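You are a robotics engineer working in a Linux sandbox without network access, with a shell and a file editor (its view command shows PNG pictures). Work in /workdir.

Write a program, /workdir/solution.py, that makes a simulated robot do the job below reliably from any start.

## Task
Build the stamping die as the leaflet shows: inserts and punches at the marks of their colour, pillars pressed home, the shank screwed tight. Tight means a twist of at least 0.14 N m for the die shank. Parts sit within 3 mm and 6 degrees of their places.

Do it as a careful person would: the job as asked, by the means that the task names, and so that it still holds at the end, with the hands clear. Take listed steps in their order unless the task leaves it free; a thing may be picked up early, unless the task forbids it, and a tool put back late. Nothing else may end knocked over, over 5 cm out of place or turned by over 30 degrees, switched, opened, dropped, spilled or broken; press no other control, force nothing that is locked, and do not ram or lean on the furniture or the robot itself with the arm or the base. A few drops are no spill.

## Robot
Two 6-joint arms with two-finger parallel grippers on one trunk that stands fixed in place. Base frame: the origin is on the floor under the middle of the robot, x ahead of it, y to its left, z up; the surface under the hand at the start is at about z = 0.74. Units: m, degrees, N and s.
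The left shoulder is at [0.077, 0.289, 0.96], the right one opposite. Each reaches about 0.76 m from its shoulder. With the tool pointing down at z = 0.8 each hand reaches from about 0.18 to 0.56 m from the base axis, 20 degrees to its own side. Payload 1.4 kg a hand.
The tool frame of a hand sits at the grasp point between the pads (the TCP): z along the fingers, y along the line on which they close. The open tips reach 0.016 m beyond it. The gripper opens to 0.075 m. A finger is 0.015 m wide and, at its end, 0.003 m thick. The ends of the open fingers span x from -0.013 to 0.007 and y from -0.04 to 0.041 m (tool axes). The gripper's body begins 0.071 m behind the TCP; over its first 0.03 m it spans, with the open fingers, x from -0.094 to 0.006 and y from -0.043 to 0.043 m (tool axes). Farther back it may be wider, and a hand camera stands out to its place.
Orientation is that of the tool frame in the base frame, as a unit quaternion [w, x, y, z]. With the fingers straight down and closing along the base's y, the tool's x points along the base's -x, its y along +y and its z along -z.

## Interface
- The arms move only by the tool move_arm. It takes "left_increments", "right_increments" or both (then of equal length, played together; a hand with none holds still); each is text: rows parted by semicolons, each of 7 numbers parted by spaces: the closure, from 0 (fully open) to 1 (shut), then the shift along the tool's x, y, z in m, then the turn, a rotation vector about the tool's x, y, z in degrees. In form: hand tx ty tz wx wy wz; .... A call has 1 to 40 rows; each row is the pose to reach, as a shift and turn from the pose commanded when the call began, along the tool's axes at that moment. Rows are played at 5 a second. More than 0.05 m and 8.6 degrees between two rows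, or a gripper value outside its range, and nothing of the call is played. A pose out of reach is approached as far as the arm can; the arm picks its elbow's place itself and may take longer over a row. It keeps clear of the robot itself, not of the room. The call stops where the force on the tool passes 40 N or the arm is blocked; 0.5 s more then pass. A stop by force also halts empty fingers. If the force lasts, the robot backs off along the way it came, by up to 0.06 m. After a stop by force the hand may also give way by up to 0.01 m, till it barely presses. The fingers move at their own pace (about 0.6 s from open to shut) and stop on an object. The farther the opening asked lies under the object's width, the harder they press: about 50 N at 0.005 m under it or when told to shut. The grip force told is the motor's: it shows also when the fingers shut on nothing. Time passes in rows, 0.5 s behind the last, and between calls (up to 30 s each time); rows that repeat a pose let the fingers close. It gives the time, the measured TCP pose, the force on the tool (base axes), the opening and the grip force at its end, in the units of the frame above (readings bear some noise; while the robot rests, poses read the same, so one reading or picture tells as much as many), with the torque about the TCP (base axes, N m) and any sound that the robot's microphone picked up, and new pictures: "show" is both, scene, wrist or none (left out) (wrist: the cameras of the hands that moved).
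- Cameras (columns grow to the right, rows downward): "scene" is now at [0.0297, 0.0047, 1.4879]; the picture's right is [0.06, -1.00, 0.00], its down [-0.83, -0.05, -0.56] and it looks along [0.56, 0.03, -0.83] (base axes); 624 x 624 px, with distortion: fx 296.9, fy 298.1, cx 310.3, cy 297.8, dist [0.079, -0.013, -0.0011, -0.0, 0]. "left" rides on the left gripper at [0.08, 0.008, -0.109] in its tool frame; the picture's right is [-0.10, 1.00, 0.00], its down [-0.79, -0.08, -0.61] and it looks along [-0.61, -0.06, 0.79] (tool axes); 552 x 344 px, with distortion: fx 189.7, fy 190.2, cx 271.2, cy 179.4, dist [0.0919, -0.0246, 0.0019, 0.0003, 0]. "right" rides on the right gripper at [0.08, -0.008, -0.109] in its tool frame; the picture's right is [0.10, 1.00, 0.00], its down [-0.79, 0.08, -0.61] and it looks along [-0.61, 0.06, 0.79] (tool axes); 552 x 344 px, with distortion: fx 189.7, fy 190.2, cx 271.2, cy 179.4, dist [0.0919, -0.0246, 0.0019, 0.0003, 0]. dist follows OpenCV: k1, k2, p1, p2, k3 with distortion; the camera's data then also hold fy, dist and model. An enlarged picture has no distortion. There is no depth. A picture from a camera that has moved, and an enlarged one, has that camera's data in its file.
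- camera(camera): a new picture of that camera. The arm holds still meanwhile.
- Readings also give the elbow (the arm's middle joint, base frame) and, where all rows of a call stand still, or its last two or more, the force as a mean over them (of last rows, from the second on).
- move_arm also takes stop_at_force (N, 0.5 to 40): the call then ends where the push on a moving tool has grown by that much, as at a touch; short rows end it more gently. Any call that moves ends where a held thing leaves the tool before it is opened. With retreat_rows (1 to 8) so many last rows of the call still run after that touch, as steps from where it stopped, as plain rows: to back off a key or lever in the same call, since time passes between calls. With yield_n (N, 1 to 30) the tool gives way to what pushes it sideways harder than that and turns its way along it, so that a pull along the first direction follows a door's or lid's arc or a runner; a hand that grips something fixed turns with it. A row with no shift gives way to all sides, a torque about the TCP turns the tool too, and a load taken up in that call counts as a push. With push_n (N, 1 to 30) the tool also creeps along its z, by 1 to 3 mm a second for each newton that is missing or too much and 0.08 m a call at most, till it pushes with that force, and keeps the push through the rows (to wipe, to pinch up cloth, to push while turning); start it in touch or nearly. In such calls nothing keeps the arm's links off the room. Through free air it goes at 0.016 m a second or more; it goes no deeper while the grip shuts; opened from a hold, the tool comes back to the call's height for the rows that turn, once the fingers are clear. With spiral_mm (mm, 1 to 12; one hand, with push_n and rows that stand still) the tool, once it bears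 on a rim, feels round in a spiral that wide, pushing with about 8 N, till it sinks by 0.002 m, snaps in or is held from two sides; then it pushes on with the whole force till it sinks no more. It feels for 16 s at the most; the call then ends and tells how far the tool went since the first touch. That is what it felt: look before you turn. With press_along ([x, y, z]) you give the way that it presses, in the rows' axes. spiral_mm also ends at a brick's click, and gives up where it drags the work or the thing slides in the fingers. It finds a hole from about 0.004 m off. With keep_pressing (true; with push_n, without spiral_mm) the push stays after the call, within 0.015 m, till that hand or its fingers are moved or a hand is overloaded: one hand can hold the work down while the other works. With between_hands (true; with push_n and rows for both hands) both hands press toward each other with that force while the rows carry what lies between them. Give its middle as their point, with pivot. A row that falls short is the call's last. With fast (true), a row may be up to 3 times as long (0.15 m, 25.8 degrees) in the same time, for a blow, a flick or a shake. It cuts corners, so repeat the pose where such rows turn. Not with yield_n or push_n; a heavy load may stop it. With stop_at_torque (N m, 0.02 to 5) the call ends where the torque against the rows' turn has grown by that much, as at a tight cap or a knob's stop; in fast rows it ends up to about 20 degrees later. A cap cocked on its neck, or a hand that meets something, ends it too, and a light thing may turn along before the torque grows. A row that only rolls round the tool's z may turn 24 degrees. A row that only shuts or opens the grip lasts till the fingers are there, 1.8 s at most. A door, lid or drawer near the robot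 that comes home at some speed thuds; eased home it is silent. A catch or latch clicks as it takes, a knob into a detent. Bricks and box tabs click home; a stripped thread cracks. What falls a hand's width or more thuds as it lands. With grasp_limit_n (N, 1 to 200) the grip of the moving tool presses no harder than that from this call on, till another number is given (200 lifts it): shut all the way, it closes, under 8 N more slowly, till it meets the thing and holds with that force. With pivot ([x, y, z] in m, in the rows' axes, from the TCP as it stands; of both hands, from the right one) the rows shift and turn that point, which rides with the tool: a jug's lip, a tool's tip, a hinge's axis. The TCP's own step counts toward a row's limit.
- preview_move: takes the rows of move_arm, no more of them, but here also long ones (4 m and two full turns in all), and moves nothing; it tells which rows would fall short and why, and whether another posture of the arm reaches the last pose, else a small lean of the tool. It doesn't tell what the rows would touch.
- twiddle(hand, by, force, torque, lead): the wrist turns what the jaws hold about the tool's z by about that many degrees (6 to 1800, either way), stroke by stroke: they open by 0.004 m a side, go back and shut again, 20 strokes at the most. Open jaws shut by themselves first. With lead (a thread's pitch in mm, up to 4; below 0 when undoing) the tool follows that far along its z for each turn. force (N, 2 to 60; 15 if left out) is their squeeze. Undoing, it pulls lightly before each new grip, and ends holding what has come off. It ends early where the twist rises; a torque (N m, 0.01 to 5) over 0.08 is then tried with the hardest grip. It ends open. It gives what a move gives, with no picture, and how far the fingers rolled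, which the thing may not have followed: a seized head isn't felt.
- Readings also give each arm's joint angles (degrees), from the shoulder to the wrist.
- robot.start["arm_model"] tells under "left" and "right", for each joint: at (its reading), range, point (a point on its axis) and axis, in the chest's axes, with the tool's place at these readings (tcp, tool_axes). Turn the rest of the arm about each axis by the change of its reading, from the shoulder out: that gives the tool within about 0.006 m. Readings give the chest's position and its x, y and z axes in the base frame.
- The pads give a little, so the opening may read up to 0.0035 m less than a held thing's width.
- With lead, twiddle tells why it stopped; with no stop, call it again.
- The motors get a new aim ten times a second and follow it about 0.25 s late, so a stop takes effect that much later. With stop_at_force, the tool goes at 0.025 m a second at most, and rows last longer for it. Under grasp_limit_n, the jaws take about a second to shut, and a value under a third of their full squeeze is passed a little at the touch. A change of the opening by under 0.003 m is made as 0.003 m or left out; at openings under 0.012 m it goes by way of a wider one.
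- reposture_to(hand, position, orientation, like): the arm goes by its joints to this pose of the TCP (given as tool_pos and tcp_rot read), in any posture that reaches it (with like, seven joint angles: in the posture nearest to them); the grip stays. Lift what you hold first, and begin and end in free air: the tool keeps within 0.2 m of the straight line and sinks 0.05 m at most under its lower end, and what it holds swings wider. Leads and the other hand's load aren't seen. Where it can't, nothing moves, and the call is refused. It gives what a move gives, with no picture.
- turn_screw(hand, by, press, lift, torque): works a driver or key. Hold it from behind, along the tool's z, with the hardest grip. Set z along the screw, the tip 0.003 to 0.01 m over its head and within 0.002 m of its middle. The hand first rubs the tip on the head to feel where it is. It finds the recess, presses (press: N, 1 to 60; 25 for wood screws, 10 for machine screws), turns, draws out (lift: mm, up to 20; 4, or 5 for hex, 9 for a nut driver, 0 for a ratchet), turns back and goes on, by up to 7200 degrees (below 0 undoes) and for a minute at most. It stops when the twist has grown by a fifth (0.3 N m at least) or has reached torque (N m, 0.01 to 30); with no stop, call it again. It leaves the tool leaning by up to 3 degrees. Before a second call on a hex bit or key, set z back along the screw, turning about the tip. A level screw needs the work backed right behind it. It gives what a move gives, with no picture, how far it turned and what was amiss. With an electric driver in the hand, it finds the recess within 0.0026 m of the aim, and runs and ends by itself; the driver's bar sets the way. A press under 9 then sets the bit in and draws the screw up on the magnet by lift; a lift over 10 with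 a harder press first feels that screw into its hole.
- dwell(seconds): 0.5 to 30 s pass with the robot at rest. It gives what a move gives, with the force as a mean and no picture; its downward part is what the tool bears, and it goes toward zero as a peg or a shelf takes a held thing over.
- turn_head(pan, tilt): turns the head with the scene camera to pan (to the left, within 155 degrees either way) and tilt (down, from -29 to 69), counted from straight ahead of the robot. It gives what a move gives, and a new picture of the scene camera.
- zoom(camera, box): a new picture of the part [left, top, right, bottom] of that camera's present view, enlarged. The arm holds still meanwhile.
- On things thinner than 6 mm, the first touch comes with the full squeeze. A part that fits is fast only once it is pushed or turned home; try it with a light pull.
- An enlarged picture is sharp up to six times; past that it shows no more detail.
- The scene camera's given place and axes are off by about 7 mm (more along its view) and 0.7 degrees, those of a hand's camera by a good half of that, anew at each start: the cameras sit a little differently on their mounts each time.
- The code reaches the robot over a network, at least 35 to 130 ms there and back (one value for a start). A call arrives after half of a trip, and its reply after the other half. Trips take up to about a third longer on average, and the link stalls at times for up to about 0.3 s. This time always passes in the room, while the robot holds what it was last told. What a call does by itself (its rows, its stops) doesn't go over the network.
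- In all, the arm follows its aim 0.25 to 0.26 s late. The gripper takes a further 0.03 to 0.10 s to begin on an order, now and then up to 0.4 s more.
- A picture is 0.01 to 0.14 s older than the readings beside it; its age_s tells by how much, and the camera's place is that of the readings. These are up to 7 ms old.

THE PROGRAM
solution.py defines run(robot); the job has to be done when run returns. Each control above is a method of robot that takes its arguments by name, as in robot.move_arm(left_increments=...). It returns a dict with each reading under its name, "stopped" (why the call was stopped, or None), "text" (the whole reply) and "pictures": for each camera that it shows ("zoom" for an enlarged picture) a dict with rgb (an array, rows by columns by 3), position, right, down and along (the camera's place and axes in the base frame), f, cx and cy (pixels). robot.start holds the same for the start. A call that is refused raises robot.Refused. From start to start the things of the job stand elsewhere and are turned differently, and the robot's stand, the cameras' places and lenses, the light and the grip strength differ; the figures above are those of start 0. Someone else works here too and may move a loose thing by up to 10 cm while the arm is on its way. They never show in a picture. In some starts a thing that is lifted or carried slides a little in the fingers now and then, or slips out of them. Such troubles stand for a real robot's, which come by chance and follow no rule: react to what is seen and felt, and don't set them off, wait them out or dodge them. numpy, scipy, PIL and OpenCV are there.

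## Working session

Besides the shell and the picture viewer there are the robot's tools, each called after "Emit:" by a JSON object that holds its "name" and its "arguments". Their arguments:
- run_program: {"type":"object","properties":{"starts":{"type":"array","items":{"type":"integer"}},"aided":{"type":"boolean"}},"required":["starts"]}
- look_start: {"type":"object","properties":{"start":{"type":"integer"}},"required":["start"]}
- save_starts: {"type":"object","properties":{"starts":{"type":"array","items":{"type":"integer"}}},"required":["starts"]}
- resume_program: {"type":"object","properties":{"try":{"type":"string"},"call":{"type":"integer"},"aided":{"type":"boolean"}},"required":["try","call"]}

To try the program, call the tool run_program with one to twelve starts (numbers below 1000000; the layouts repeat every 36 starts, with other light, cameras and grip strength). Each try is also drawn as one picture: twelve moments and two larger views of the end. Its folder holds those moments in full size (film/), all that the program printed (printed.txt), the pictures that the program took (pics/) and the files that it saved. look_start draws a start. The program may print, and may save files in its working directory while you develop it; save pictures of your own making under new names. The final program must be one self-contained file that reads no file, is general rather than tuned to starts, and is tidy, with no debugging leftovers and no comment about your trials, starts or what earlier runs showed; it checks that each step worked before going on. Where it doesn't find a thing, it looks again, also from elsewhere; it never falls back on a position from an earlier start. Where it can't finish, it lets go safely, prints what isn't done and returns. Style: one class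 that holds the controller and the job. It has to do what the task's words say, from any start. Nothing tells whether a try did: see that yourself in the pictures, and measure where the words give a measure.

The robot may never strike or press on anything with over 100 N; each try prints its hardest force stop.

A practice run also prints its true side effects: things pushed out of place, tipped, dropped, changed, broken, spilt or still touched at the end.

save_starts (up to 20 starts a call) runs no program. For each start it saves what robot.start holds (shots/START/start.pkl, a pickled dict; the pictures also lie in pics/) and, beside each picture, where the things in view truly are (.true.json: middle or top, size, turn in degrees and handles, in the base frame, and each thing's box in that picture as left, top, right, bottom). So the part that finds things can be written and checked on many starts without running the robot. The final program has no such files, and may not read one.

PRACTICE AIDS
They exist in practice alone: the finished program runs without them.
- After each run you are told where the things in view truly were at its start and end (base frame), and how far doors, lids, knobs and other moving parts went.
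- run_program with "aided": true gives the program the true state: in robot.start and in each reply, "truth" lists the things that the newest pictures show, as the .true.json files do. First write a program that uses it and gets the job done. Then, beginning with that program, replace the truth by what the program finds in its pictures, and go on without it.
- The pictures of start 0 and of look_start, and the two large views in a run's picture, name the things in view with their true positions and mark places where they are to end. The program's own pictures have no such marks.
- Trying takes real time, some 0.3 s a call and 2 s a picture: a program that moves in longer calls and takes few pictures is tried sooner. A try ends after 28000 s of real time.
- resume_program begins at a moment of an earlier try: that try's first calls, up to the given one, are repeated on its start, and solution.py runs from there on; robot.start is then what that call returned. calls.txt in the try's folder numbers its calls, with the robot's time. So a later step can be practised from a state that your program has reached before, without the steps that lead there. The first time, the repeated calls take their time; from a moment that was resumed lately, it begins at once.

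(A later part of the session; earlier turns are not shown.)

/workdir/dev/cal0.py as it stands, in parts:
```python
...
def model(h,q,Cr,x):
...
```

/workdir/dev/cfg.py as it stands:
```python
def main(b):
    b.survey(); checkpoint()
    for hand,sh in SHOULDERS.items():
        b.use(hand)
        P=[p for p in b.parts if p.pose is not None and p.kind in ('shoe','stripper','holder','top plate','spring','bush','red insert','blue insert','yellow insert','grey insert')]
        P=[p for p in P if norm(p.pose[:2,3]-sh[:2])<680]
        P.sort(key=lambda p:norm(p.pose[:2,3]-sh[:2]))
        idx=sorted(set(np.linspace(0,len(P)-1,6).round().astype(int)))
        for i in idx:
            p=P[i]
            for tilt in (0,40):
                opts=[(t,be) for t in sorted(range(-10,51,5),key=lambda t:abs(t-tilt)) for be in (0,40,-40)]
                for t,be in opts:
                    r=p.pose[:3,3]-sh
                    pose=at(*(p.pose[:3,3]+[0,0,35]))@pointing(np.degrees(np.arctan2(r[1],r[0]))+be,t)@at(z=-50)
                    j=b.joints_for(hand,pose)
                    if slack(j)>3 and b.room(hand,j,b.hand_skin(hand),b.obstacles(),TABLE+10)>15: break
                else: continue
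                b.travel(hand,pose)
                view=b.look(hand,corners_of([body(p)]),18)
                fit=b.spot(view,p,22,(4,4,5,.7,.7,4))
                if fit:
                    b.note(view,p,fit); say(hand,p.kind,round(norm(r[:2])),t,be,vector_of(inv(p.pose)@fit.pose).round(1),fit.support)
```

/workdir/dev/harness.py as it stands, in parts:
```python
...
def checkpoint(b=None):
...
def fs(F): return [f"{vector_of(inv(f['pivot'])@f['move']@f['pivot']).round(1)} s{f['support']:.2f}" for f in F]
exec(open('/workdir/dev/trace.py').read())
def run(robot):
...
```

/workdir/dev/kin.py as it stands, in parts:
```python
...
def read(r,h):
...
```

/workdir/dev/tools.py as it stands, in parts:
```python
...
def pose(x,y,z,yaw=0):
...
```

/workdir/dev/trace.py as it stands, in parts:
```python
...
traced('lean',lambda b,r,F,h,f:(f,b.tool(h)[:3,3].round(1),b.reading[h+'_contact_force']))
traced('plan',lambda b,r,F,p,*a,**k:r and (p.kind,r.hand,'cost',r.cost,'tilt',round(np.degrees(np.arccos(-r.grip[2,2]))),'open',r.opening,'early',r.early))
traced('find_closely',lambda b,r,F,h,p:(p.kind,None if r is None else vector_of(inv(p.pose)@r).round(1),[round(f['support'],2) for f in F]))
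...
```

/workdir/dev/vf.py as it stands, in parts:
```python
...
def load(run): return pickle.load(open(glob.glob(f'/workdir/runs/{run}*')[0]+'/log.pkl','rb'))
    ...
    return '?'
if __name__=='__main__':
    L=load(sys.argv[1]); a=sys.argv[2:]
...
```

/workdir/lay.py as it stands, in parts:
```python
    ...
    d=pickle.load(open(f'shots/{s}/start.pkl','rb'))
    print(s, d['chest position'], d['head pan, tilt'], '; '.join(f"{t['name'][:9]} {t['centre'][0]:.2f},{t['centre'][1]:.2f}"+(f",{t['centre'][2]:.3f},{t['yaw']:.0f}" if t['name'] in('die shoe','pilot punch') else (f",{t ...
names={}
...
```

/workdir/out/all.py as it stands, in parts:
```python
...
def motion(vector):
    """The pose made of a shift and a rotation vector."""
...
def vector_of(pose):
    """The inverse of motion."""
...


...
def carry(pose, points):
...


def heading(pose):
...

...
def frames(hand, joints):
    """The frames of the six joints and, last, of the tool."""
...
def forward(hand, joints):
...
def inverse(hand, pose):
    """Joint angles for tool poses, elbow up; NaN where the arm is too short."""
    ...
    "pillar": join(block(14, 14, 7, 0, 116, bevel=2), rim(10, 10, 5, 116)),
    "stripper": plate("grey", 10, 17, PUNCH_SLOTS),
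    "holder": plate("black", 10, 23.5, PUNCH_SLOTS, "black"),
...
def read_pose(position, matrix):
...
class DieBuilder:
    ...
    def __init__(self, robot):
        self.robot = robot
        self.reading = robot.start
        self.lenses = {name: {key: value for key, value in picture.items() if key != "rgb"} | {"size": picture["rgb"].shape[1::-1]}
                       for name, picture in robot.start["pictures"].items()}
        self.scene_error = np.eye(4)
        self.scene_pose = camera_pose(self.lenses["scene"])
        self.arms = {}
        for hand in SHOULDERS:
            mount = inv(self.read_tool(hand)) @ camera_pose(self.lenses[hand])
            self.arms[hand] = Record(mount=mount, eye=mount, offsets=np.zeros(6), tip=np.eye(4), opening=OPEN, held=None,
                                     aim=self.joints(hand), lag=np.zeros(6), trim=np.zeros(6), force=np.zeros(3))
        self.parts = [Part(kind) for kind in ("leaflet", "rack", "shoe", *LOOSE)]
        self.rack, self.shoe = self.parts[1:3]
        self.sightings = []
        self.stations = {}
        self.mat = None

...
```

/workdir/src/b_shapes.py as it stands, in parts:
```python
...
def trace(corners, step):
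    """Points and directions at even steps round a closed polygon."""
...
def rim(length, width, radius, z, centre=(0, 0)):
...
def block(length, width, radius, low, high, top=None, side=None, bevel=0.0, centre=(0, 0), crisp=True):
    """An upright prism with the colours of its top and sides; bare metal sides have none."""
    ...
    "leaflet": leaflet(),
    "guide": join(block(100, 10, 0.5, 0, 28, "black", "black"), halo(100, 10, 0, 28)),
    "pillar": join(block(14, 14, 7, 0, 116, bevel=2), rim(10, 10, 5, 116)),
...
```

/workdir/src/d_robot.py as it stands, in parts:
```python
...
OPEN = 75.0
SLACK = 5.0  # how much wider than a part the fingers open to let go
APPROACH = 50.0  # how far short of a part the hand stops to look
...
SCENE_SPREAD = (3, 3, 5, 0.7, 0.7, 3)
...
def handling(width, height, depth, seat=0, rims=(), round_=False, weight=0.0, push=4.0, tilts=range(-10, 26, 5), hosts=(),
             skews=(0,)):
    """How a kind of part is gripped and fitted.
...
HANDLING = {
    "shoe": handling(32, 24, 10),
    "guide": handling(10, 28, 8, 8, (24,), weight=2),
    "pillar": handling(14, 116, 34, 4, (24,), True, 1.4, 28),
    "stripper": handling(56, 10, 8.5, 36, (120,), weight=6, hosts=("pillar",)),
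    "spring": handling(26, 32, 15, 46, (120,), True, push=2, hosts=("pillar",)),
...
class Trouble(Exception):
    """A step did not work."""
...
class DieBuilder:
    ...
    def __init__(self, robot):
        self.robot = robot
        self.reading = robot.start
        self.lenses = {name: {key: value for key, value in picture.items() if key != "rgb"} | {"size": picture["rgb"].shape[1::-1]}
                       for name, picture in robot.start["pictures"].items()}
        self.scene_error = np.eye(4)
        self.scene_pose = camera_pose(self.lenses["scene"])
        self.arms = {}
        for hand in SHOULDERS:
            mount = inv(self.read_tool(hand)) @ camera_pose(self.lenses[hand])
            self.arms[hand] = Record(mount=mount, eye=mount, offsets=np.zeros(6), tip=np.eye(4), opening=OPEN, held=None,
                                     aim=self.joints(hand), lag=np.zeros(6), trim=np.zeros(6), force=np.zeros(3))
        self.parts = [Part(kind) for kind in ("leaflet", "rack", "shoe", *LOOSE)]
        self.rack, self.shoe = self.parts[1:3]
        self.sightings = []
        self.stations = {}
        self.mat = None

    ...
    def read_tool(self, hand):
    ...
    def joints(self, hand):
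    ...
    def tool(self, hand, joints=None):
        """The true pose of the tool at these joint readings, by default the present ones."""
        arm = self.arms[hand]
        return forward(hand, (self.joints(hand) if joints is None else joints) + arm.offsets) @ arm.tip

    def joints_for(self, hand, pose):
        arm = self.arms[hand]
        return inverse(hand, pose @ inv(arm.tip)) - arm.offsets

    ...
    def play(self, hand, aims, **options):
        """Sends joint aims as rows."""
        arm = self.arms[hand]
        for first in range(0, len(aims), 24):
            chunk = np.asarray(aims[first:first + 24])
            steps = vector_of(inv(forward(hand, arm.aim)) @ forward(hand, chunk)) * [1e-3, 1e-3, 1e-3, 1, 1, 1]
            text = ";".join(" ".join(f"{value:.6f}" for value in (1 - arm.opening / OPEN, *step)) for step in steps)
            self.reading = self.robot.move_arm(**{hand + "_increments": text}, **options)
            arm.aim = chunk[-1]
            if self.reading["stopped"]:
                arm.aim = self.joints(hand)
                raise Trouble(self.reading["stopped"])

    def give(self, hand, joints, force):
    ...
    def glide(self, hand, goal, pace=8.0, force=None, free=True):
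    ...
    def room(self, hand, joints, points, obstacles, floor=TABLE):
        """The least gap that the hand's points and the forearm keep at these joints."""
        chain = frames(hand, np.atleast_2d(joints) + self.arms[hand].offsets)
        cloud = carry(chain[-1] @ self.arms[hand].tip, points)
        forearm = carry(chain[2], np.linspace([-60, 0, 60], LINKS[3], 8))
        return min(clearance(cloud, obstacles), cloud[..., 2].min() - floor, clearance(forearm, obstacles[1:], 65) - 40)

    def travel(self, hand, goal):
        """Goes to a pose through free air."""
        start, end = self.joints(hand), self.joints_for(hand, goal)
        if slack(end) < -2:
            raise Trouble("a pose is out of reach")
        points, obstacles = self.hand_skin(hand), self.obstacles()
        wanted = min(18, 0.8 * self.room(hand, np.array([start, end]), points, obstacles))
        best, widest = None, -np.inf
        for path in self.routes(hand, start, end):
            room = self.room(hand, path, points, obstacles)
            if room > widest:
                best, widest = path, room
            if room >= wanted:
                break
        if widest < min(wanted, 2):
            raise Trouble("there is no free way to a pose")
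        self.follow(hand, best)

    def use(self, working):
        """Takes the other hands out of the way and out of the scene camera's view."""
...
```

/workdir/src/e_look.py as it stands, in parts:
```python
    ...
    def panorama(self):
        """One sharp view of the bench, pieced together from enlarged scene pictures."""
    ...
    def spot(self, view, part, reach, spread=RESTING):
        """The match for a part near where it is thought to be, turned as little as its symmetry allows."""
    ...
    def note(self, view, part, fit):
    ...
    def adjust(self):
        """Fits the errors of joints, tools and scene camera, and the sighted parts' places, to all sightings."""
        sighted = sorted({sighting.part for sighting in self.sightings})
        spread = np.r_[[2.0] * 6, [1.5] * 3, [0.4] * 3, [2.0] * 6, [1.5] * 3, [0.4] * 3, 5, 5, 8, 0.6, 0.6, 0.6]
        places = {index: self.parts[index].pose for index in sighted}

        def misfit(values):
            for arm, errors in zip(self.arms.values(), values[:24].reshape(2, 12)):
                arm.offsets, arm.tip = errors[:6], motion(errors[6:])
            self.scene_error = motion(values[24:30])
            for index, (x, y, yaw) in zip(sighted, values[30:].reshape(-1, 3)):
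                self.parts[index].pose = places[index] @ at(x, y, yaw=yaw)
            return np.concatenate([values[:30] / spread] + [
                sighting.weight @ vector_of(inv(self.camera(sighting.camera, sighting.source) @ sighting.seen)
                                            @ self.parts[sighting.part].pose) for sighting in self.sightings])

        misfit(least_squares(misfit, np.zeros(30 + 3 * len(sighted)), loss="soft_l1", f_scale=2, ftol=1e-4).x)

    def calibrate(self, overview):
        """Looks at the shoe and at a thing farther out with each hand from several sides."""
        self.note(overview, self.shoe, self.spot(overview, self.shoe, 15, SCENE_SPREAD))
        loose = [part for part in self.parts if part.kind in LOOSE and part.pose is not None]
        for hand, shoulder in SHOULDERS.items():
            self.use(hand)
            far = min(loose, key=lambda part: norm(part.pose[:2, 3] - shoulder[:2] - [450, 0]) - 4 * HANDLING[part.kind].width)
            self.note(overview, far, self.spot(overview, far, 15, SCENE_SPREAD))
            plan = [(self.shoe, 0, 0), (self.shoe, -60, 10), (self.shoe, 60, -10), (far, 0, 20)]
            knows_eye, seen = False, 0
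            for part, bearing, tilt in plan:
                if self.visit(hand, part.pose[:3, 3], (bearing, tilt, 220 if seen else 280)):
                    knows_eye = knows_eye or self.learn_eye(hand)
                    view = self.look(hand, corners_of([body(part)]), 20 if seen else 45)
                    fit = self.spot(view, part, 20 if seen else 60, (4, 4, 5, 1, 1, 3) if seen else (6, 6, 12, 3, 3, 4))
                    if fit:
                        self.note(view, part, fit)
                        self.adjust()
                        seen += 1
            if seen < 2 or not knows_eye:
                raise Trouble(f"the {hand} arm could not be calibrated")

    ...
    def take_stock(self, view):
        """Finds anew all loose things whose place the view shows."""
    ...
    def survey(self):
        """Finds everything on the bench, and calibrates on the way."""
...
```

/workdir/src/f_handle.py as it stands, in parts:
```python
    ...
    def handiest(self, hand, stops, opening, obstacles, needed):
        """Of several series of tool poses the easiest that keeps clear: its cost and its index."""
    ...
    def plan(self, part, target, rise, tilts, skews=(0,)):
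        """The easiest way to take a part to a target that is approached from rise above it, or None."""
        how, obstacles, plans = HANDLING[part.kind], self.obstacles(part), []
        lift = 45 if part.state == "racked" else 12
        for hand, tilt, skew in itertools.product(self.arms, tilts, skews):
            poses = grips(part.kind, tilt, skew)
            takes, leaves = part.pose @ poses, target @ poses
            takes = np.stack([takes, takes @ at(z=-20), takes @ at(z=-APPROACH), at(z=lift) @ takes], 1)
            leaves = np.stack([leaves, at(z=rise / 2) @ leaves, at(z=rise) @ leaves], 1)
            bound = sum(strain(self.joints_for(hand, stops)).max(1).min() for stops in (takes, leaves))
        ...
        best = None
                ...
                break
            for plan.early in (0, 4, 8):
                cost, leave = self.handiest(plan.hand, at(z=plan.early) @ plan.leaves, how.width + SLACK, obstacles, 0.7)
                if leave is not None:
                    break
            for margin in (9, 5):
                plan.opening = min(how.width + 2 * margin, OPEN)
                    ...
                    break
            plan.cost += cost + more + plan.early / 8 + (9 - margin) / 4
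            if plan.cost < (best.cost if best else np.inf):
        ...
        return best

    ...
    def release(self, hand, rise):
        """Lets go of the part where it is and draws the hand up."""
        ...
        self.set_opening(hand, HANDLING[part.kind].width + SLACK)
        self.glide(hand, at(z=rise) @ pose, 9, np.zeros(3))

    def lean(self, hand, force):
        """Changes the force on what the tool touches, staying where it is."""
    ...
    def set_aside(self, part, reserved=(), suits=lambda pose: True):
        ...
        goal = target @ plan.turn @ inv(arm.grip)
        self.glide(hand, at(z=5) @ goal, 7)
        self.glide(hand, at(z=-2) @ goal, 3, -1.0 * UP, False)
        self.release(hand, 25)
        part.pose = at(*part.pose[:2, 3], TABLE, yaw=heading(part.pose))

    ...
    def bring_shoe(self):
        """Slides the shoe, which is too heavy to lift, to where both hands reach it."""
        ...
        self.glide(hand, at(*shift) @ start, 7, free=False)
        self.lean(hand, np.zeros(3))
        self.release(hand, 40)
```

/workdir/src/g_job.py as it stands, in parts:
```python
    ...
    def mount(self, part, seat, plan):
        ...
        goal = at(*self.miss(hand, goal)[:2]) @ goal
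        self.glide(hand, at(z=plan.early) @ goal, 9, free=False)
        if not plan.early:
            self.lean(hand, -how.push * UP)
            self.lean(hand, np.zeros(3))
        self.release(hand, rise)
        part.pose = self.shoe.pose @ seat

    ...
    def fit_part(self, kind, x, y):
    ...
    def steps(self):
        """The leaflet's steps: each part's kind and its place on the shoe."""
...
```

```bash
cd /workdir/dev; cat > s7.py <<'E'
from vf import *
def rt(d,h):
    return read_pose(d[h+'_tool_pos'],Rotation.from_quat(np.roll(d[h+'_tcp_rot'],-1)).as_matrix())
L=load('018_start0')['log'][:53]; h='left'
for d,n in zip(L,L[1:]):
    if h+'_increments' in d['args']:
        print(d['n'],len(d['args'][h+'_increments'].split(';')),n['aims'][h].round(0),(inverse(h,rt(d,h))-n['aims'][h]).round(1),(rt(d,h)-forward(h,n['aims'][h]))[:3,3].round(1),[l[:150] for l in d['text'].split('\n') if not l.startswith(('left_','right_','time','chest','head','left joints','right joints'))])
import collections
for r in sorted(glob.glob('/workdir/runs/01[4-8]*')):
    for d in pickle.load(open(r+'/log.pkl','rb'))['log']:
        for l in d['text'].split('\n'):
            if not l.startswith(('left_','right_','time','chest','head','left joints','right joints')) and d['call']=='move_arm' and not r.endswith('018_start0'): print(r[-10:],d['n'],l[:200])
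E
python3 s7.py
```

```text
1 24 [32. 16. 84. 79. -0.  2.] [-0.2  0.   0.2 -0.3 -0.4  0. ] [ 0.4  0.1 -1.2] []
2 18 [73. 14. 83. 82. -0. 23.] [-0.   0.  -0.1  0.   0.2 -0. ] [0.9 0.1 0.2] []
8 24 [10. 26. 81. 72. -0.  9.] [ 0.2 -0.5  0.5  0.3  0.   0.1] [-3.5  0.9  1.4] []
9 19 [-34.  34.  80.  66.   0.  -0.] [ 0.2 -0.2  0.3 -0.  -0.   0. ] [-0.3  1.6  0.3] []
12 16 [-36.  26. 103.  45.   8.  58.] [ 0.1  0.5 -0.1  0.1 -0.2 -0.2] [ 0.2  1.4 -2.2] []
14 24 [-26.  39.  86.  58.   7. -17.] [-0.1 -0.7  0.8 -0.6 -0.1  0.2] [-0.7  0.3  1.1] []
15 10 [-23.  44.  79.  64.   7. -49.] [-0.1 -0.3  0.5 -0.2 -0.   0.4] [-1.6  0.1  0.3] []
17 16 [ -2.  11. 126.  23.  -1.  -1.] [-0.2  0.2 -0.1  0.2 -0.   0. ] [-0.7 -1.2 -0.7] []
19 24 [63. 15. 88. 75. -1. 20.] [-0.2 -0.3  0.3 -0.1  0.  -0.1] [ 0.5 -1.2  0.1] []
20 7 [73. 16. 82. 83. -1. 23.] [-0.2 -0.2  0.2 -0.2  0.1 -0. ] [ 1.2 -0.3  0.1] []
39 24 [ 11.  15. 124.  42.  -1.   0.] [ 0.3  0.1 -0.2  0.   0.   0.3] [0.5 1.7 0.1] []
40 2 [  9.  15. 125.  40.  -1.  -1.] [ 0.4  0.1 -0.   0.1  0.1  0. ] [-0.9  1.1 -0.4] []
42 24 [-23. -17. 137.  41. -47. -64.] [ 0.1 -0.5 -0.4  0.5  0.3  0.1] [ 0.2 -0.2  3. ] []
43 12 [-23.  -5. 163.   3. -47. -64.] [ 0.2 -1.4 -1.9  2.8  0.2  0.6] [ 6.2 -2.2  8.4] ["left hand out of reach, approached as far as the arm can: row 11 (row 11: the arm would meet the robot's body; short by 0.003 m and 0.0 degrees)"]
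45 24 [-27.  -1. 105.  64. -29. -40.] [ 0.3  0.8 -2.3  1.9 -0.2 -0.4] [2.6 0.9 6.8] []
46 18 [-35.  40.  89.  52.  -0.  -0.] [ 0.5 -0.  -2.2  2.1 -0.2  0.1] [5.7 0.6 8.8] []
48 20 [-35.   8. 147. -15.  -0.  -0.] [ 0.4 -0.3 -2.   2.6  0.   0.2] [ 5.9 -0.9  6.1] []
50 24 [-51.  54.  62.  47.  -1.  -1.] [ 0.5  0.6 -3.1  2.4  0.   0.2] [ 6.3 -0.2  8.4] []
51 13 [-57.  71.  31.  69.  -1.  -1.] [  0.5   4.6 -11.3   6.4   0.1   0.3] [ 6.3 -1.4  9.5] []
```

```bash
cd /workdir/dev; cat > s8.py <<'E'
from vf import *
import re
NAMES={'shoe':'die shoe','guide':'strip guide','spring':'die spring','bush':'bronze bush','red insert':'pilot insert','yellow insert':'slot insert','blue insert':'form insert','grey insert':'parting insert','stripper':'stripper plate'}
def sagv(h,q):
    ch=frames(h,q); pts=[ch[2][:3,3],ch[3][:3,3],(ch[-1]@at(-30,0,-120))[:3,3]]
    out=np.zeros((3,6))
    for k,(p,n) in enumerate(zip(pts,(2,3,6))):
        for i in range(n):
            out[k,i]=np.cross(ch[i][:3,JOINT_AXES[i]],p-ch[i][:3,3])@(-UP)/1000*9.81/STIFFNESS[i]/12
    return np.degrees(out)
def fitrun(run,model,verbose=False):
    st=sorted(glob.glob(f'/workdir/runs/{run}/state_*.pkl'),key=lambda s:int(s.split('_')[-1][:-4]))[-1]
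    S=pickle.load(open(st,'rb')); out=[]
    for h in SHOULDERS:
        ss=[s for s in S['sightings'] if s.camera==h]; ids=sorted({s.part for s in ss}); eye=S['arms'][h].eye
        T=json.load(open(glob.glob(f'/workdir/shots/{run[-1]}/pics/*scene.true.json')[0]))
        P0={};W={}
        for i in ids:
            p=S['parts'][i]; c=[np.array(t['centre'][:2])*1000 for t in T if t['name']==NAMES.get(p.kind)]
            c=[x for x in c if norm(x-p.pose[:2,3])<15]
            P0[i]=at(*(c[0] if c else p.pose[:2,3]),TABLE,yaw=heading(p.pose)); W[i]=(0.5 if c else 3)
        sp=np.r_[[2.]*6,[1.5]*3,[.4]*3,[model.get('bt',1e-3)]*2,[model.get('bp',1e-3)]*3,[model.get('m',1e-3)]*3,model.get('f',1e-3),[model.get('g',1e-3)]*6]
        SG=[sagv(h,s.source) for s in ss]
        def res(v,raw=False):
            r=[v[:27]/sp]; B=at(*SHOULDERS[h])@motion([*v[14:17],v[12],v[13],0])@at(*-SHOULDERS[h]); R=[]
            for s,sg in zip(ss,SG):
                cam=B@forward(h,s.source*(1+v[21:27])+v[:6]+(v[17:20]+model.get('m0',0))@sg)@motion(v[6:12])@eye
                seen=s.seen.copy(); seen[2,3]*=1+v[20]
                k=ids.index(s.part); x,y,a=v[27+3*k:30+3*k]
                e=vector_of(inv(cam@seen)@P0[s.part]@at(x,y,yaw=a))
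                if S['parts'][s.part].kind in('spring','bush'):
                    M=cam@seen; e=vector_of(inv(M)@at(*(P0[s.part]@at(x,y))[:3,3],yaw=heading(M)))
                r.append(s.weight@e); R.append(e)
            for k,i in enumerate(ids): r.append(v[27+3*k:30+3*k]/[W[i],W[i],5])
            return np.array(R) if raw else np.concatenate(r)
        r=least_squares(res,np.zeros(27+3*len(ids)),loss='soft_l1',f_scale=2,ftol=1e-4); R=res(r.x,True)
        print(run,h,len(ss),'cost',round(r.cost,1),'rms',np.sqrt((R**2).mean(0)),'x',r.x[12:27] if verbose else '')
        if verbose>1:
            for s,e in zip(ss,R): print('   ',S['parts'][s.part].kind,s.source.round(),e.round(1))
if __name__=='__main__':
  for m in ({},{'m':2},{'bt':.7,'bp':3},{'f':.02},{'g':.01},{'m':2,'bt':.7,'bp':3,'f':.02}):
    print(m)
    for run in ('018_start0','018_start1','018_start3'): fitrun(run,m,1)
E
time python3 s8.py
```

```text
{}Traceback (most recent call last):
  File "/workdir/dev/s8.py", line 43, in <module>
    for run in ('018_start0','018_start1','018_start3'): fitrun(run,m,1)
                                                         ~~~~~~^^^^^^^^^
  File "/workdir/dev/s8.py", line 19, in fitrun
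    p=S['parts'][i]; c=[np.array(t['centre'][:2])*1000 for t in T if t['name']==NAMES.get(p.kind)]
                                                                     ~^^^^^^^^
TypeError: string indices must be integers, not 'str'

real	0m0.399s
user	0m0.531s
sys	0m0.032s
```

```bash
cd /workdir/dev; sed -i "s|\[0\]))\$|[0]))['things']|" s8.py; grep -n "true.json" s8.py; time python3 s8.py
```

```text
16:        T=json.load(open(glob.glob(f'/workdir/shots/{run[-1]}/pics/*scene.true.json')[0]))['things']
{}
018_start0 left 14 cost 53.2 rms [0.88 0.78 1.67 0.31 0.27 0.2 ] x [ 0. -0.  0. -0.  0.  0.  0.  0. -0. -0.  0. -0. -0.  0. -0.]
018_start0 right 4 cost 13.2 rms [0.63 1.29 0.62 0.36 0.18 0.23] x [-0. -0.  0.  0.  0.  0.  0.  0. -0. -0.  0. -0.  0.  0. -0.]
018_start1 left 12 cost 56.2 rms [0.96 1.31 1.41 0.25 0.36 0.17] x [-0. -0.  0. -0.  0.  0. -0.  0. -0. -0. -0.  0. -0.  0.  0.]
018_start1 right 16 cost 29.0 rms [0.68 0.68 0.85 0.19 0.22 0.08] x [-0. -0. -0.  0.  0.  0.  0.  0. -0. -0.  0. -0. -0.  0.  0.]
018_start3 left 16 cost 100.2 rms [0.97 0.81 2.33 0.57 0.35 0.13] x [ 0. -0. -0. -0.  0.  0.  0.  0. -0. -0.  0. -0. -0.  0. -0.]
018_start3 right 16 cost 83.6 rms [0.94 1.33 1.01 0.26 0.33 0.12] x [-0.   -0.    0.    0.   -0.   -0.   -0.    0.    0.   -0.01 -0.    0.   -0.    0.   -0.  ]
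{'m': 2}
018_start0 left 14 cost 43.5 rms [0.84 0.79 1.49 0.32 0.25 0.21] x [ 0.   -0.    0.   -0.    0.    3.03  0.01  1.63 -0.   -0.    0.    0.   -0.    0.   -0.  ]
018_start0 right 4 cost 12.3 rms [0.6  1.3  0.47 0.36 0.2  0.23] x [ 0.   -0.    0.    0.   -0.    0.63  1.27  0.1  -0.   -0.    0.   -0.    0.    0.   -0.  ]
018_start1 left 12 cost 48.9 rms [0.91 1.16 1.42 0.24 0.3  0.17] x [-0.   -0.    0.   -0.    0.    1.52 -0.93  1.48 -0.   -0.    0.    0.   -0.    0.    0.  ]
018_start1 right 16 cost 25.0 rms [0.67 0.69 0.81 0.2  0.13 0.08] x [ 0.   -0.   -0.    0.    0.    0.6   1.02  0.77 -0.   -0.    0.    0.   -0.   -0.    0.  ]
018_start3 left 16 cost 76.6 rms [1.09 0.79 1.72 0.44 0.29 0.16] x [ 0.   -0.    0.   -0.    0.    4.22  0.32  2.26 -0.   -0.    0.    0.    0.   -0.   -0.  ]
018_start3 right 16 cost 77.6 rms [0.82 1.24 0.86 0.27 0.34 0.12] x [-0.   -0.    0.    0.   -0.   -0.49 -1.63  0.64  0.   -0.01 -0.   -0.   -0.    0.   -0.  ]
{'bt': 0.7, 'bp': 3}
018_start0 left 14 cost 30.3 rms [0.81 0.62 1.26 0.24 0.15 0.11] x [ 0.38 -0.9   0.5  -0.01 -0.98  0.   -0.    0.   -0.    0.    0.    0.   -0.   -0.   -0.  ]
018_start0 right 4 cost 5.8 rms [0.28 0.28 0.29 0.08 0.23 0.15] x [ 0.18 -1.48  1.71  0.13 -1.73 -0.    0.   -0.   -0.   -0.   -0.   -0.    0.    0.   -0.  ]
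018_start1 left 12 cost 25.3 rms [0.74 0.71 0.62 0.34 0.23 0.16] x [ 0.01 -1.54  1.58 -3.15  0.07  0.   -0.    0.   -0.    0.    0.    0.   -0.    0.    0.  ]
018_start1 right 16 cost 25.8 rms [0.62 0.68 0.81 0.2  0.21 0.09] x [ 0.14 -0.3  -2.    0.17  0.43  0.    0.    0.   -0.   -0.    0.   -0.   -0.   -0.    0.  ]
018_start3 left 16 cost 31.5 rms [0.74 0.69 0.87 0.24 0.13 0.11] x [ 0.08 -1.13 -3.3  -2.65  0.4   0.    0.    0.   -0.    0.    0.   -0.   -0.    0.   -0.  ]
018_start3 right 16 cost 33.3 rms [0.65 0.85 0.93 0.22 0.18 0.1 ] x [-0.02 -1.09  3.99  2.17 -3.03 -0.   -0.    0.   -0.   -0.   -0.   -0.   -0.    0.   -0.  ]
{'f': 0.02}
018_start0 left 14 cost 51.0 rms [0.91 0.78 1.6  0.31 0.26 0.2 ] x [ 0.   -0.    0.   -0.    0.    0.    0.    0.   -0.02 -0.    0.   -0.   -0.    0.   -0.  ]
018_start0 right 4 cost 12.7 rms [0.53 1.35 0.56 0.36 0.19 0.23] x [-0.   -0.    0.    0.    0.    0.    0.    0.   -0.01 -0.    0.   -0.    0.    0.   -0.  ]
018_start1 left 12 cost 55.0 rms [0.99 1.31 1.35 0.25 0.36 0.17] x [-0.   -0.    0.   -0.   -0.   -0.   -0.    0.   -0.01 -0.   -0.    0.   -0.    0.    0.  ]
018_start1 right 16 cost 28.6 rms [0.69 0.67 0.83 0.2  0.22 0.08] x [-0.   -0.   -0.    0.    0.    0.    0.    0.   -0.01 -0.    0.   -0.   -0.    0.    0.  ]
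018_start3 left 16 cost 94.9 rms [0.9  0.82 2.06 0.58 0.36 0.13] x [ 0.   -0.    0.   -0.    0.    0.    0.    0.   -0.03 -0.    0.   -0.   -0.    0.   -0.  ]
018_start3 right 16 cost 83.6 rms [0.94 1.33 1.01 0.26 0.33 0.12] x [-0.   -0.    0.    0.   -0.   -0.   -0.    0.    0.   -0.01 -0.    0.   -0.    0.   -0.  ]
{'g': 0.01}
018_start0 left 14 cost 40.4 rms [0.77 0.69 1.36 0.3  0.22 0.2 ] x [ 0.   -0.    0.   -0.   -0.   -0.   -0.    0.   -0.   -0.    0.01 -0.   -0.01 -0.   -0.  ]
018_start0 right 4 cost 6.4 rms [0.49 0.38 0.45 0.38 0.22 0.18] x [-0.   -0.    0.    0.   -0.    0.    0.    0.   -0.   -0.02  0.   -0.01 -0.    0.   -0.  ]
018_start1 left 12 cost 41.3 rms [0.78 0.53 1.38 0.26 0.34 0.21] x [-0.   -0.    0.   -0.   -0.    0.    0.    0.   -0.   -0.02  0.01  0.   -0.01  0.    0.  ]
018_start1 right 16 cost 25.2 rms [0.68 0.7  0.83 0.18 0.16 0.07] x [ 0.   -0.   -0.    0.   -0.    0.    0.    0.   -0.   -0.    0.01 -0.   -0.01 -0.    0.  ]
018_start3 left 16 cost 72.2 rms [0.85 0.72 1.81 0.49 0.29 0.13] x [ 0.   -0.   -0.   -0.   -0.    0.    0.    0.   -0.   -0.01  0.03  0.01 -0.   -0.01  0.  ]
018_start3 right 16 cost 52.7 rms [0.67 1.04 0.88 0.26 0.4  0.11] x [-0.   -0.    0.    0.   -0.   -0.   -0.    0.   -0.   -0.02 -0.01 -0.   -0.   -0.   -0.  ]
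{'m': 2, 'bt': 0.7, 'bp': 3, 'f': 0.02}
018_start0 left 14 cost 28.2 rms [0.8  0.65 1.19 0.28 0.16 0.12] x [ 0.28 -0.81  0.63 -0.45 -1.    0.76  0.03  0.72 -0.01  0.    0.    0.   -0.   -0.   -0.  ]
018_start0 right 4 cost 5.6 rms [0.24 0.31 0.27 0.08 0.23 0.16] x [ 0.19 -1.47  1.75  0.12 -1.85 -0.17  0.15 -0.2  -0.01 -0.   -0.   -0.    0.    0.   -0.  ]
018_start1 left 12 cost 19.9 rms [0.72 0.58 0.52 0.29 0.18 0.16] x [ 0.12 -1.52  1.03 -3.37  0.24  0.79 -0.33  1.34 -0.   -0.    0.    0.   -0.    0.   -0.  ]
018_start1 right 16 cost 22.9 rms [0.62 0.66 0.79 0.2  0.13 0.09] x [ 0.13 -0.23 -1.73  0.27  0.19  0.33  0.6   0.76 -0.   -0.    0.    0.   -0.   -0.    0.  ]
018_start3 left 16 cost 25.7 rms [0.74 0.72 0.71 0.16 0.1  0.11] x [ 0.04 -1.01 -3.03 -3.01 -0.05  1.11  0.38  1.12 -0.    0.    0.    0.    0.    0.   -0.  ]
018_start3 right 16 cost 31.8 rms [0.61 0.86 0.95 0.21 0.15 0.1 ] x [-0.   -1.16  3.59  2.24 -2.3  -0.26 -0.29  0.53 -0.   -0.   -0.   -0.    0.    0.   -0.  ]
real	0m55.061s
user	1m22.726s
sys	0m0.070s
```

```bash
cd /workdir
python3 - <<'E'
import re
def sub(f,a,b,n=1):
    s=open(f).read(); assert s.count(a)>=1,(f,a); open(f,'w').write(s.replace(a,b) if n==0 else s.replace(a,b,n))
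d='src/d_robot.py'
sub(d,'''Record(mount=mount, eye=mount, offsets=np.zeros(6), tip=np.eye(4), opening=OPEN, held=None,
                                     aim=self.joints(hand), lag=np.zeros(6), trim=np.zeros(6), force=np.zeros(3))''',
'''Record(mount=mount, eye=mount, base=np.eye(4), offsets=np.zeros(6), tip=np.eye(4),
                                     aim=self.joints(hand), lag=np.zeros(6), trim=np.zeros(6), force=np.zeros(3),
                                     lost=False, opening=OPEN, held=None)''')
sub(d,'return forward(hand, (self.joints','return arm.base @ forward(hand, (self.joints')
sub(d,'inverse(hand, pose @ inv(arm.tip))','inverse(hand, inv(arm.base) @ pose @ inv(arm.tip))')
sub(d,'''            if self.reading["stopped"]:
                arm.aim = self.joints(hand)
                raise Trouble(self.reading["stopped"])
''','''            if self.reading["stopped"] or "out of reach" in self.reading["text"]:
                arm.aim, arm.force, arm.lost = self.joints(hand), np.zeros(3), True
                raise Trouble(self.reading["stopped"] or "a move fell short")

    def regain(self, hand):
        """Makes the arm's aim known again after a call that ended early or moved the arm by itself."""
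        arm, pose = self.arms[hand], self.read_tool(hand)
        try:
            self.reading = self.robot.reposture_to(hand=hand, position=list(pose[:3, 3] / 1000), orientation=list(
                np.roll(Rotation.from_matrix(pose[:3, :3]).as_quat(), 1)))
        except self.robot.Refused:
            return
        arm.aim, arm.lost = inverse(hand, pose), False
''')
sub(d,'''        chain = frames(hand, np.atleast_2d(joints) + self.arms[hand].offsets)
        cloud = carry(chain[-1] @ self.arms[hand].tip, points)
        forearm = carry(chain[2], np.linspace''','''        arm = self.arms[hand]
        chain = arm.base @ np.array(frames(hand, np.atleast_2d(joints) + arm.offsets))
        cloud = carry(chain[-1] @ arm.tip, points)
        forearm = carry(chain[2], np.linspace''')
sub(d,'''        start, end = self.joints(hand), self.joints_for(hand, goal)
''','''        if self.arms[hand].lost:
            self.regain(hand)
        start, end = self.joints(hand), self.joints_for(hand, goal)
''')
sub(d,'handling(10, 28, 8, 8, (24,), weight=2)','handling(10, 28, 7, 8, (24,), weight=2)')
sub(d,'handling(14, 116, 34, 4,','handling(14, 116, 34, 8,')
sub(d,'(120,','(124,',0)
sub(d,'SLACK = 5.0','SLACK = 4.0')
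sub('src/b_shapes.py','block(100, 10, 0.5, 0, 28, "black", "black"), halo','block(100, 10, 0.5, 0, 28, "black", "black"), rim(99.6, 9.6, 0.5, 28), halo')
e='src/e_look.py'
sub(e,'''        spread = np.r_[[2.0] * 6, [1.5] * 3, [0.4] * 3, [2.0] * 6, [1.5] * 3, [0.4] * 3, 5, 5, 8, 0.6, 0.6, 0.6]
''','''        spread = np.r_[ARM_SPREAD, ARM_SPREAD, 5, 5, 8, 0.6, 0.6, 0.6]
''')
sub(e,'''            for arm, errors in zip(self.arms.values(), values[:24].reshape(2, 12)):
                arm.offsets, arm.tip = errors[:6], motion(errors[6:])
            self.scene_error = motion(values[24:30])
            for index, (x, y, yaw) in zip(sighted, values[30:].reshape(-1, 3)):''','''            for (hand, arm), (base, joints, tip) in zip(self.arms.items(), values[:36].reshape(2, 3, 6)):
                arm.base = at(*SHOULDERS[hand]) @ motion(base + BASE_LEAN) @ at(*-SHOULDERS[hand])
                arm.offsets, arm.tip = joints, motion(tip)
            self.scene_error = motion(values[36:42])
            for index, (x, y, yaw) in zip(sighted, values[42:].reshape(-1, 3)):''')
sub(e,'[values[:30] / spread]','[values[:42] / spread]')
sub(e,'np.zeros(30 + 3','np.zeros(42 + 3')
sub(e,'''            far = min(loose, key=lambda part: norm(part.pose[:2, 3] - shoulder[:2] - [450, 0]) - 4 * HANDLING[part.kind].width)
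            self.note(overview, far, self.spot(overview, far, 15, SCENE_SPREAD))
            plan = [(self.shoe, 0, 0), (self.shoe, -60, 10), (self.shoe, 60, -10), (far, 0, 20)]
''','''            plan = [(self.shoe, 0, 0), (self.shoe, -60, 10), (self.shoe, 60, -10)]
            for place, tilt in (((480, 0), 25), ((250, shoulder[1] / 2), 0)):
                part = min(loose, key=lambda part: norm(part.pose[:2, 3] - shoulder[:2] - place) - 3 * HANDLING[part.kind].width)
                self.note(overview, part, self.spot(overview, part, 15, SCENE_SPREAD))
                plan.append((part, 0, tilt))
''')
sub(e,'at a thing farther out with','at things to the sides with')
sub(d,'BENCH = ','ARM_SPREAD = (3, 3, 2, 0.3, 0.6, 0.1, *[2.0] * 6, 1.5, 1.5, 1.5, 0.4, 0.4, 0.4)  # errors of base, joints and tool\nBASE_LEAN = (0, 0, 0, 0, -0.9, 0)\nBENCH = ')
f='src/f_handle.py'
sub(f,'''            for plan.early in (0, 4, 8):
                cost, leave = self.handiest(plan.hand, at(z=plan.early) @ plan.leaves, how.width + SLACK, obstacles, 0.7)
                if leave is not None:
                    break
''','''            cost, leave = self.handiest(plan.hand, plan.leaves, how.width, obstacles, 0.5)
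''')
sub(f,' + plan.early / 8','')
sub(f,'''        arm = self.arms[hand]
        part, pose = arm.held, self.tool(hand)
''','''        arm = self.arms[hand]
        self.lean(hand, np.zeros(3))
        part, pose = arm.held, self.tool(hand)
''')
sub(f,'pose, 9, np.zeros(3))','pose, 9)')
sub(f,'''        self.glide(hand, at(z=5) @ goal, 7)
        self.glide(hand, at(z=-2) @ goal, 3, -1.0 * UP, False)
''','''        self.glide(hand, at(z=-3) @ goal, 5, -1.0 * UP, False)
''')
sub(f,'''        self.lean(hand, np.zeros(3))
        self.release(hand, 40)''','''        self.release(hand, 40)''')
g='src/g_job.py'
sub(g,'''        self.glide(hand, at(z=plan.early) @ goal, 9, free=False)
        if not plan.early:
            self.lean(hand, -how.push * UP)
            self.lean(hand, np.zeros(3))
''','''        self.glide(hand, goal, 9, free=False)
        self.lean(hand, -how.push * UP)
''')
sub('dev/trace.py',",'early',r.early","")
E
cat > dev/cfg.py <<'E'
def main(b):
    b.survey(); checkpoint()
    b.bring_shoe(); checkpoint()
    b.use(None); v=b.panorama(); b.take_stock(v)
    for s in b.steps()[:8]:
        b.fit_part(*s); checkpoint()
E
git -C /workdir status 2>/dev/null | head -1; cat runs/015_start0/solution.py | head -3; ls runs/015_start0
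```

```text
import sys
sys.path.insert(0, '/workdir/dev')
import harness
calls.txt
film
film.png
log.pkl
pics
printed.txt
solution.py
state_70.pkl
trace.txt
```

Emit:
{"name": "run_program", "arguments": {"starts": [0]}}

```text
start 0: the program ran to its end; ended at 539 s after 270 calls; force stops 0; side effects: none; picture: runs/019_start0/film.png
truly, at the start (base frame, m): die shoe middle [0.366, 0.093, 0.752], turned -148.0 degrees; strip guide middle [0.702, 0.436, 0.754], turned 39.0 degrees; die spring middle [0.634, -0.172, 0.756], turned -119.0 degrees; bronze bush middle [0.427, -0.047, 0.751], turned 161.0 degrees; strip guide middle [0.591, 0.126, 0.754], turned 46.0 degrees; die spring middle [0.408, -0.101, 0.756], turned 20.0 degrees; bronze bush middle [0.653, -0.251, 0.751], turned -141.0 degrees; pilot insert middle [0.343, -0.253, 0.752], turned 129.0 degrees; pilot punch middle [0.54, -0.282, 0.778], turned -90.0 degrees; slot insert middle [0.582, -0.015, 0.752], turned 54.0 degrees; slot punch middle [0.54, -0.199, 0.779], turned -90.0 degrees; form insert middle [0.407, -0.179, 0.752], turned 7.0 degrees; form punch middle [0.54, -0.324, 0.778], turned -90.0 degrees; parting insert middle [0.352, -0.135, 0.752], turned -119.0 degrees; parting punch middle [0.54, -0.24, 0.778], turned -90.0 degrees; stripper plate middle [0.302, 0.34, 0.745], turned -85.0 degrees
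truly, at the end (base frame, m): die shoe middle [0.343, 0.017, 0.752], turned -148.0 degrees; strip guide middle [0.355, -0.002, 0.762], turned 32.0 degrees; die spring middle [0.634, -0.172, 0.756], turned -119.0 degrees; bronze bush middle [0.427, -0.047, 0.751], turned 161.0 degrees; strip guide middle [0.331, 0.036, 0.762], turned 32.0 degrees; die spring middle [0.408, -0.101, 0.756], turned 20.0 degrees; bronze bush middle [0.653, -0.251, 0.751], turned -141.0 degrees; pilot insert middle [0.376, 0.038, 0.76], turned -148.0 degrees; pilot punch middle [0.54, -0.282, 0.778], turned -90.0 degrees; slot insert middle [0.354, 0.024, 0.76], turned 32.0 degrees; slot punch middle [0.54, -0.199, 0.779], turned -90.0 degrees; form insert middle [0.332, 0.01, 0.76], turned 32.0 degrees; form punch middle [0.54, -0.324, 0.778], turned -90.0 degrees; parting insert middle [0.31, -0.004, 0.76], turned -148.0 degrees; parting punch middle [0.54, -0.24, 0.778], turned -90.0 degrees; stripper plate middle [0.302, 0.34, 0.745], turned -85.0 degrees
[270 t539 f298] real 275 cpu 44
```

```bash
cd /workdir; dev/tt 019 | grep -v "^\[.*lean (\?\[0. 0. 0.\]" | cut -c1-150 | sed -n '1,200p' | awk 'NR<12 || /guide/ || NR>58'
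```

```text
[42 t118 f172] shoe_way [366. 93.] [340. 10.] 1.11 []
[42 t118 f172] plan shoe right cost 0.09 tilt 10 open 50
[46 t137 f174] find_closely shoe [-0.1 -0.3 -0.3 0. 0.1 -0.2] [(0.68), (0.83)]
[49 t141 f174] grasp shoe w 33.1
[50 t143 f174] lean [-1.48 -4.77 6. ] [365.7 89.3 771.7] [2.5, 6.8, -5.9]
[51 t146 f174] glide [ 2.1 3.5 -0.3] C 30.4
[59 t161 f225] plan red insert right cost 0.55 tilt 5 open 43
[62 t175 f229] find_closely red insert [ 0.7 -0.9 0.3 0. -0. -0.3] [(0.91), (0.91), (0.92), (0.91)]
[65 t179 f229] grasp red insert w 24.2
[68 t186 f230] see_grip [-0.3 -0.9 0.2 -0.1 -0.3 0.2] s0.89
[68 t186 f231] see_die [-0.1 -0.4 -0.3 0.1 0.1 -0.2] s0.87
[156 t334 f262] inspect grey insert -0.76 [-0.2 0.1 -0.8 -0. -0.1 0. ] s0.70
[156 t334 f262] plan guide left cost 1.33 tilt 35 open 28
[156 t334 f262] plan guide left cost 0.49 tilt 5 open 28
[161 t354 f266] find_closely guide [ 1.7 -2.3 1. -0.2 0. 0.1] [(0.69), (0.68), (0.69), (0.68)]
[164 t359 f266] grasp guide w 9.1
[168 t367 f267] see_grip [-1.2 0.8 0.5 -0.2 -0.1 0.2] s0.83
[169 t369 f267] glide [-3. 1.7 1.5] C 36.6
[172 t373 f267] plan guide left cost 0.49 tilt 5 open 28
[174 t378 f271] find_closely guide [-3.3 1.5 -1.8 -0.2 -0. -0. ] [(0.71), (0.72), (0.72), (0.71)]
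[177 t382 f271] grasp guide w 9.6
[180 t388 f272] see_grip [-0.4 0.1 1.2 0.2 0.7 -0.4] s0.60
[180 t388 f273] see_die [ 0.7 1.7 0.7 -0.5 -0. -0.1] s0.68
[183 t392 f273] glide [-0.1 -0.8 4.1] C 58.5
[184 t395 f273] wiggle 2.0 [ 0.5 0.1 -0.4]
[184 t395 f273] enter True
[185 t396 f273] glide [0. 0.2 1.8] C 47.2
[186 t397 f273] lean [-0. -0. -4.] [332.5 34.1 784.7] [1.4, -1.3, 3.3]
[191 t403 f274] see_die [-1.7 -0.3 0.1 -0.3 0.2 0.2] s0.64
[191 t403 f275] inspect guide -1.15 [-0.1 -0.1 -1.2 0. -0.1 0.1] s0.63
[191 t403 f275] plan guide left cost 2.39 tilt 45 open 28
[191 t403 f275] plan guide left cost 0.49 tilt 5 open 28
[194 t409 f279] find_closely guide [ 4.1 -1.9 0.6 -0.1 -0.1 0.8] [(0.67), (0.66), (0.67), (0.66)]
[197 t414 f279] grasp guide w 9.1
[201 t424 f280] see_grip [-0. 0.8 0.9 -0. -0.7 0.2] s0.78
[202 t426 f280] glide [-2.7 -1. -0.5] C 34.5
[205 t430 f280] plan guide left cost 0.49 tilt 5 open 28
[208 t436 f284] find_closely guide [-5.1 2.6 -2.9 -0.3 0. -0.1] [(0.84), (0.84), (0.84), (0.84)]
[211 t441 f284] grasp guide w 9.6
[215 t448 f285] see_grip [ 0.4 0.6 -0.7 -0.1 0.8 0.2] s0.74
[215 t448 f286] see_die [ 2.2 0.2 0.4 0.1 -0.1 -0.2] s0.62
[218 t452 f286] glide [ 0.2 -0.4 1. ] C 53.1
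[218 t452 f286] enter True
[219 t453 f286] glide [-0.6 -0.2 0.7] C 43.8
[220 t454 f286] lean [-0. -0. -4.] [355. -4.3 781.5] [1.9, 0.5, 3.9]
[225 t460 f287] see_die [-0.6 0.2 0.6 0.1 0.1 -0. ] s0.59
[225 t460 f288] inspect guide -1.49 [-0.1 -0. -1.5 0. -0. 0.1] s0.70
[225 t460 f288] plan pillar right cost 0.44 tilt 20 open 32
[230 t478 f289] find_closely pillar [-3.1 -0.9 -0.3 0. -0. 0. ] [(0.79)]
[235 t485 f289] grasp pillar w 13.0
[238 t490 f290] see_grip [-0.4 -0.9 0.1 -0.1 -0.6 -0. ] s0.88
[238 t490 f291] see_die [-1.7 -2.5 -1.1 0.2 0.4 -0.3] s0.64
[241 t494 f291] glide [0.2 0.8 1.2] C 117.7
[241 t494 f291] enter True
[242 t495 f291] glide [0.7 0.4 1.4] C 108.9
[243 t497 f291] lean [ -0. -0. -28.] [393.7 50.7 838.6] [0.9, -0.3, 25.0]
[248 t504 f292] see_die [ 0.6 0.1 -0.5 0.1 0. -0.1] s0.64
[248 t504 f293] inspect pillar 1.52 [ 0. 0.1 1.5 -0.1 0. 0. ] s0.80
[248 t504 f293] plan pillar right cost 0.26 tilt 15 open 32
[250 t509 f294] find_closely pillar [ 0.3 -0.3 0.3 0.2 -0.3 -0. ] [(0.76)]
[255 t515 f294] grasp pillar w 13.0
[258 t523 f295] see_grip [-1.1 -0.7 0.3 -0.4 -0.4 0.1] s0.80
[258 t523 f296] see_die [-0.8 0.6 -0.3 0.3 -0.3 0.3] s0.71
[263 t528 f296] glide [0.1 1.1 1.1] C 113.7
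[263 t528 f296] enter True
[264 t529 f296] glide [0.2 0.1 2.5] C 106.1
[265 t532 f296] lean [ -0. -0. -28.] [282.9 -19.6 840.4] [0.2, -0.3, 26.0]
[270 t539 f297] see_die [ 0. 0.3 0.1 0.2 -0.1 0. ] s0.71
[270 t539 f298] inspect pillar 0.92 [-0.1 0. 0.9 -0.1 0.4 0. ] s0.86
state_119.pkl state_137.pkl state_156.pkl state_191.pkl state_225.pkl state_248.pkl state_270.pkl state_42.pkl state_54.pkl state_80.pkl 
```

```bash
cd /workdir; sed -n '/plan pillar/,$p' runs/019_start0/trace.txt | sed 's/np.float64//g; s/  */ /g' | head -22; cd dev; python3 vf.py 019 288 290 292 297
```

```text
[225 t460 f288] plan pillar right cost 0.44 tilt 20 open 32
[230 t478 f289] find_closely pillar [-3.1 -0.9 -0.3 0. -0. 0. ] [(0.79)]
[231 t480 f289] glide [-1.4 -0.5 0.7] 141.3
[232 t482 f289] glide [-2.1 0.4 -1.6] 101.4
[233 t483 f289] glide [-1.2 0.9 -1.7] 101.3
[234 t484 f289] glide [ 0.9 -0.2 1. ] 104.0
[235 t485 f289] grasp pillar w 13.0
[236 t487 f289] glide [ 1.3 -0.5 2.6] 151.6
[238 t490 f290] see_grip [-0.4 -0.9 0.1 -0.1 -0.6 -0. ] s0.88
[238 t490 f291] see_die [-1.7 -2.5 -1.1 0.2 0.4 -0.3] s0.64
[239 t491 f291] glide [-0.4 -0. -0.6] 130.9
[240 t492 f291] glide [-0.2 0.5 -0.7] 125.8
[241 t494 f291] glide [0.2 0.8 1.2] C 117.7
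[241 t494 f291] enter True
[242 t495 f291] glide [0.7 0.4 1.4] C 108.9
[243 t497 f291] lean [ -0. -0. -28.] [393.7 50.7 838.6] [0.9, -0.3, 25.0]
[244 t500 f291] lean [0. 0. 0.] [399.1 54. 846.5] [0.2, -0.2, 2.2]
[246 t503 f291] glide [-0.5 -1.5 -1.3] 137.2
[248 t504 f292] see_die [ 0.6 0.1 -0.5 0.1 0. -0.1] s0.64
[248 t504 f293] inspect pillar 1.52 [ 0. 0.1 1.5 -0.1 0. 0. ] s0.80
[248 t504 f293] plan pillar right cost 0.26 tilt 15 open 32
[250 t509 f294] find_closely pillar [ 0.3 -0.3 0.3 0.2 -0.3 -0. ] [(0.76)]
```

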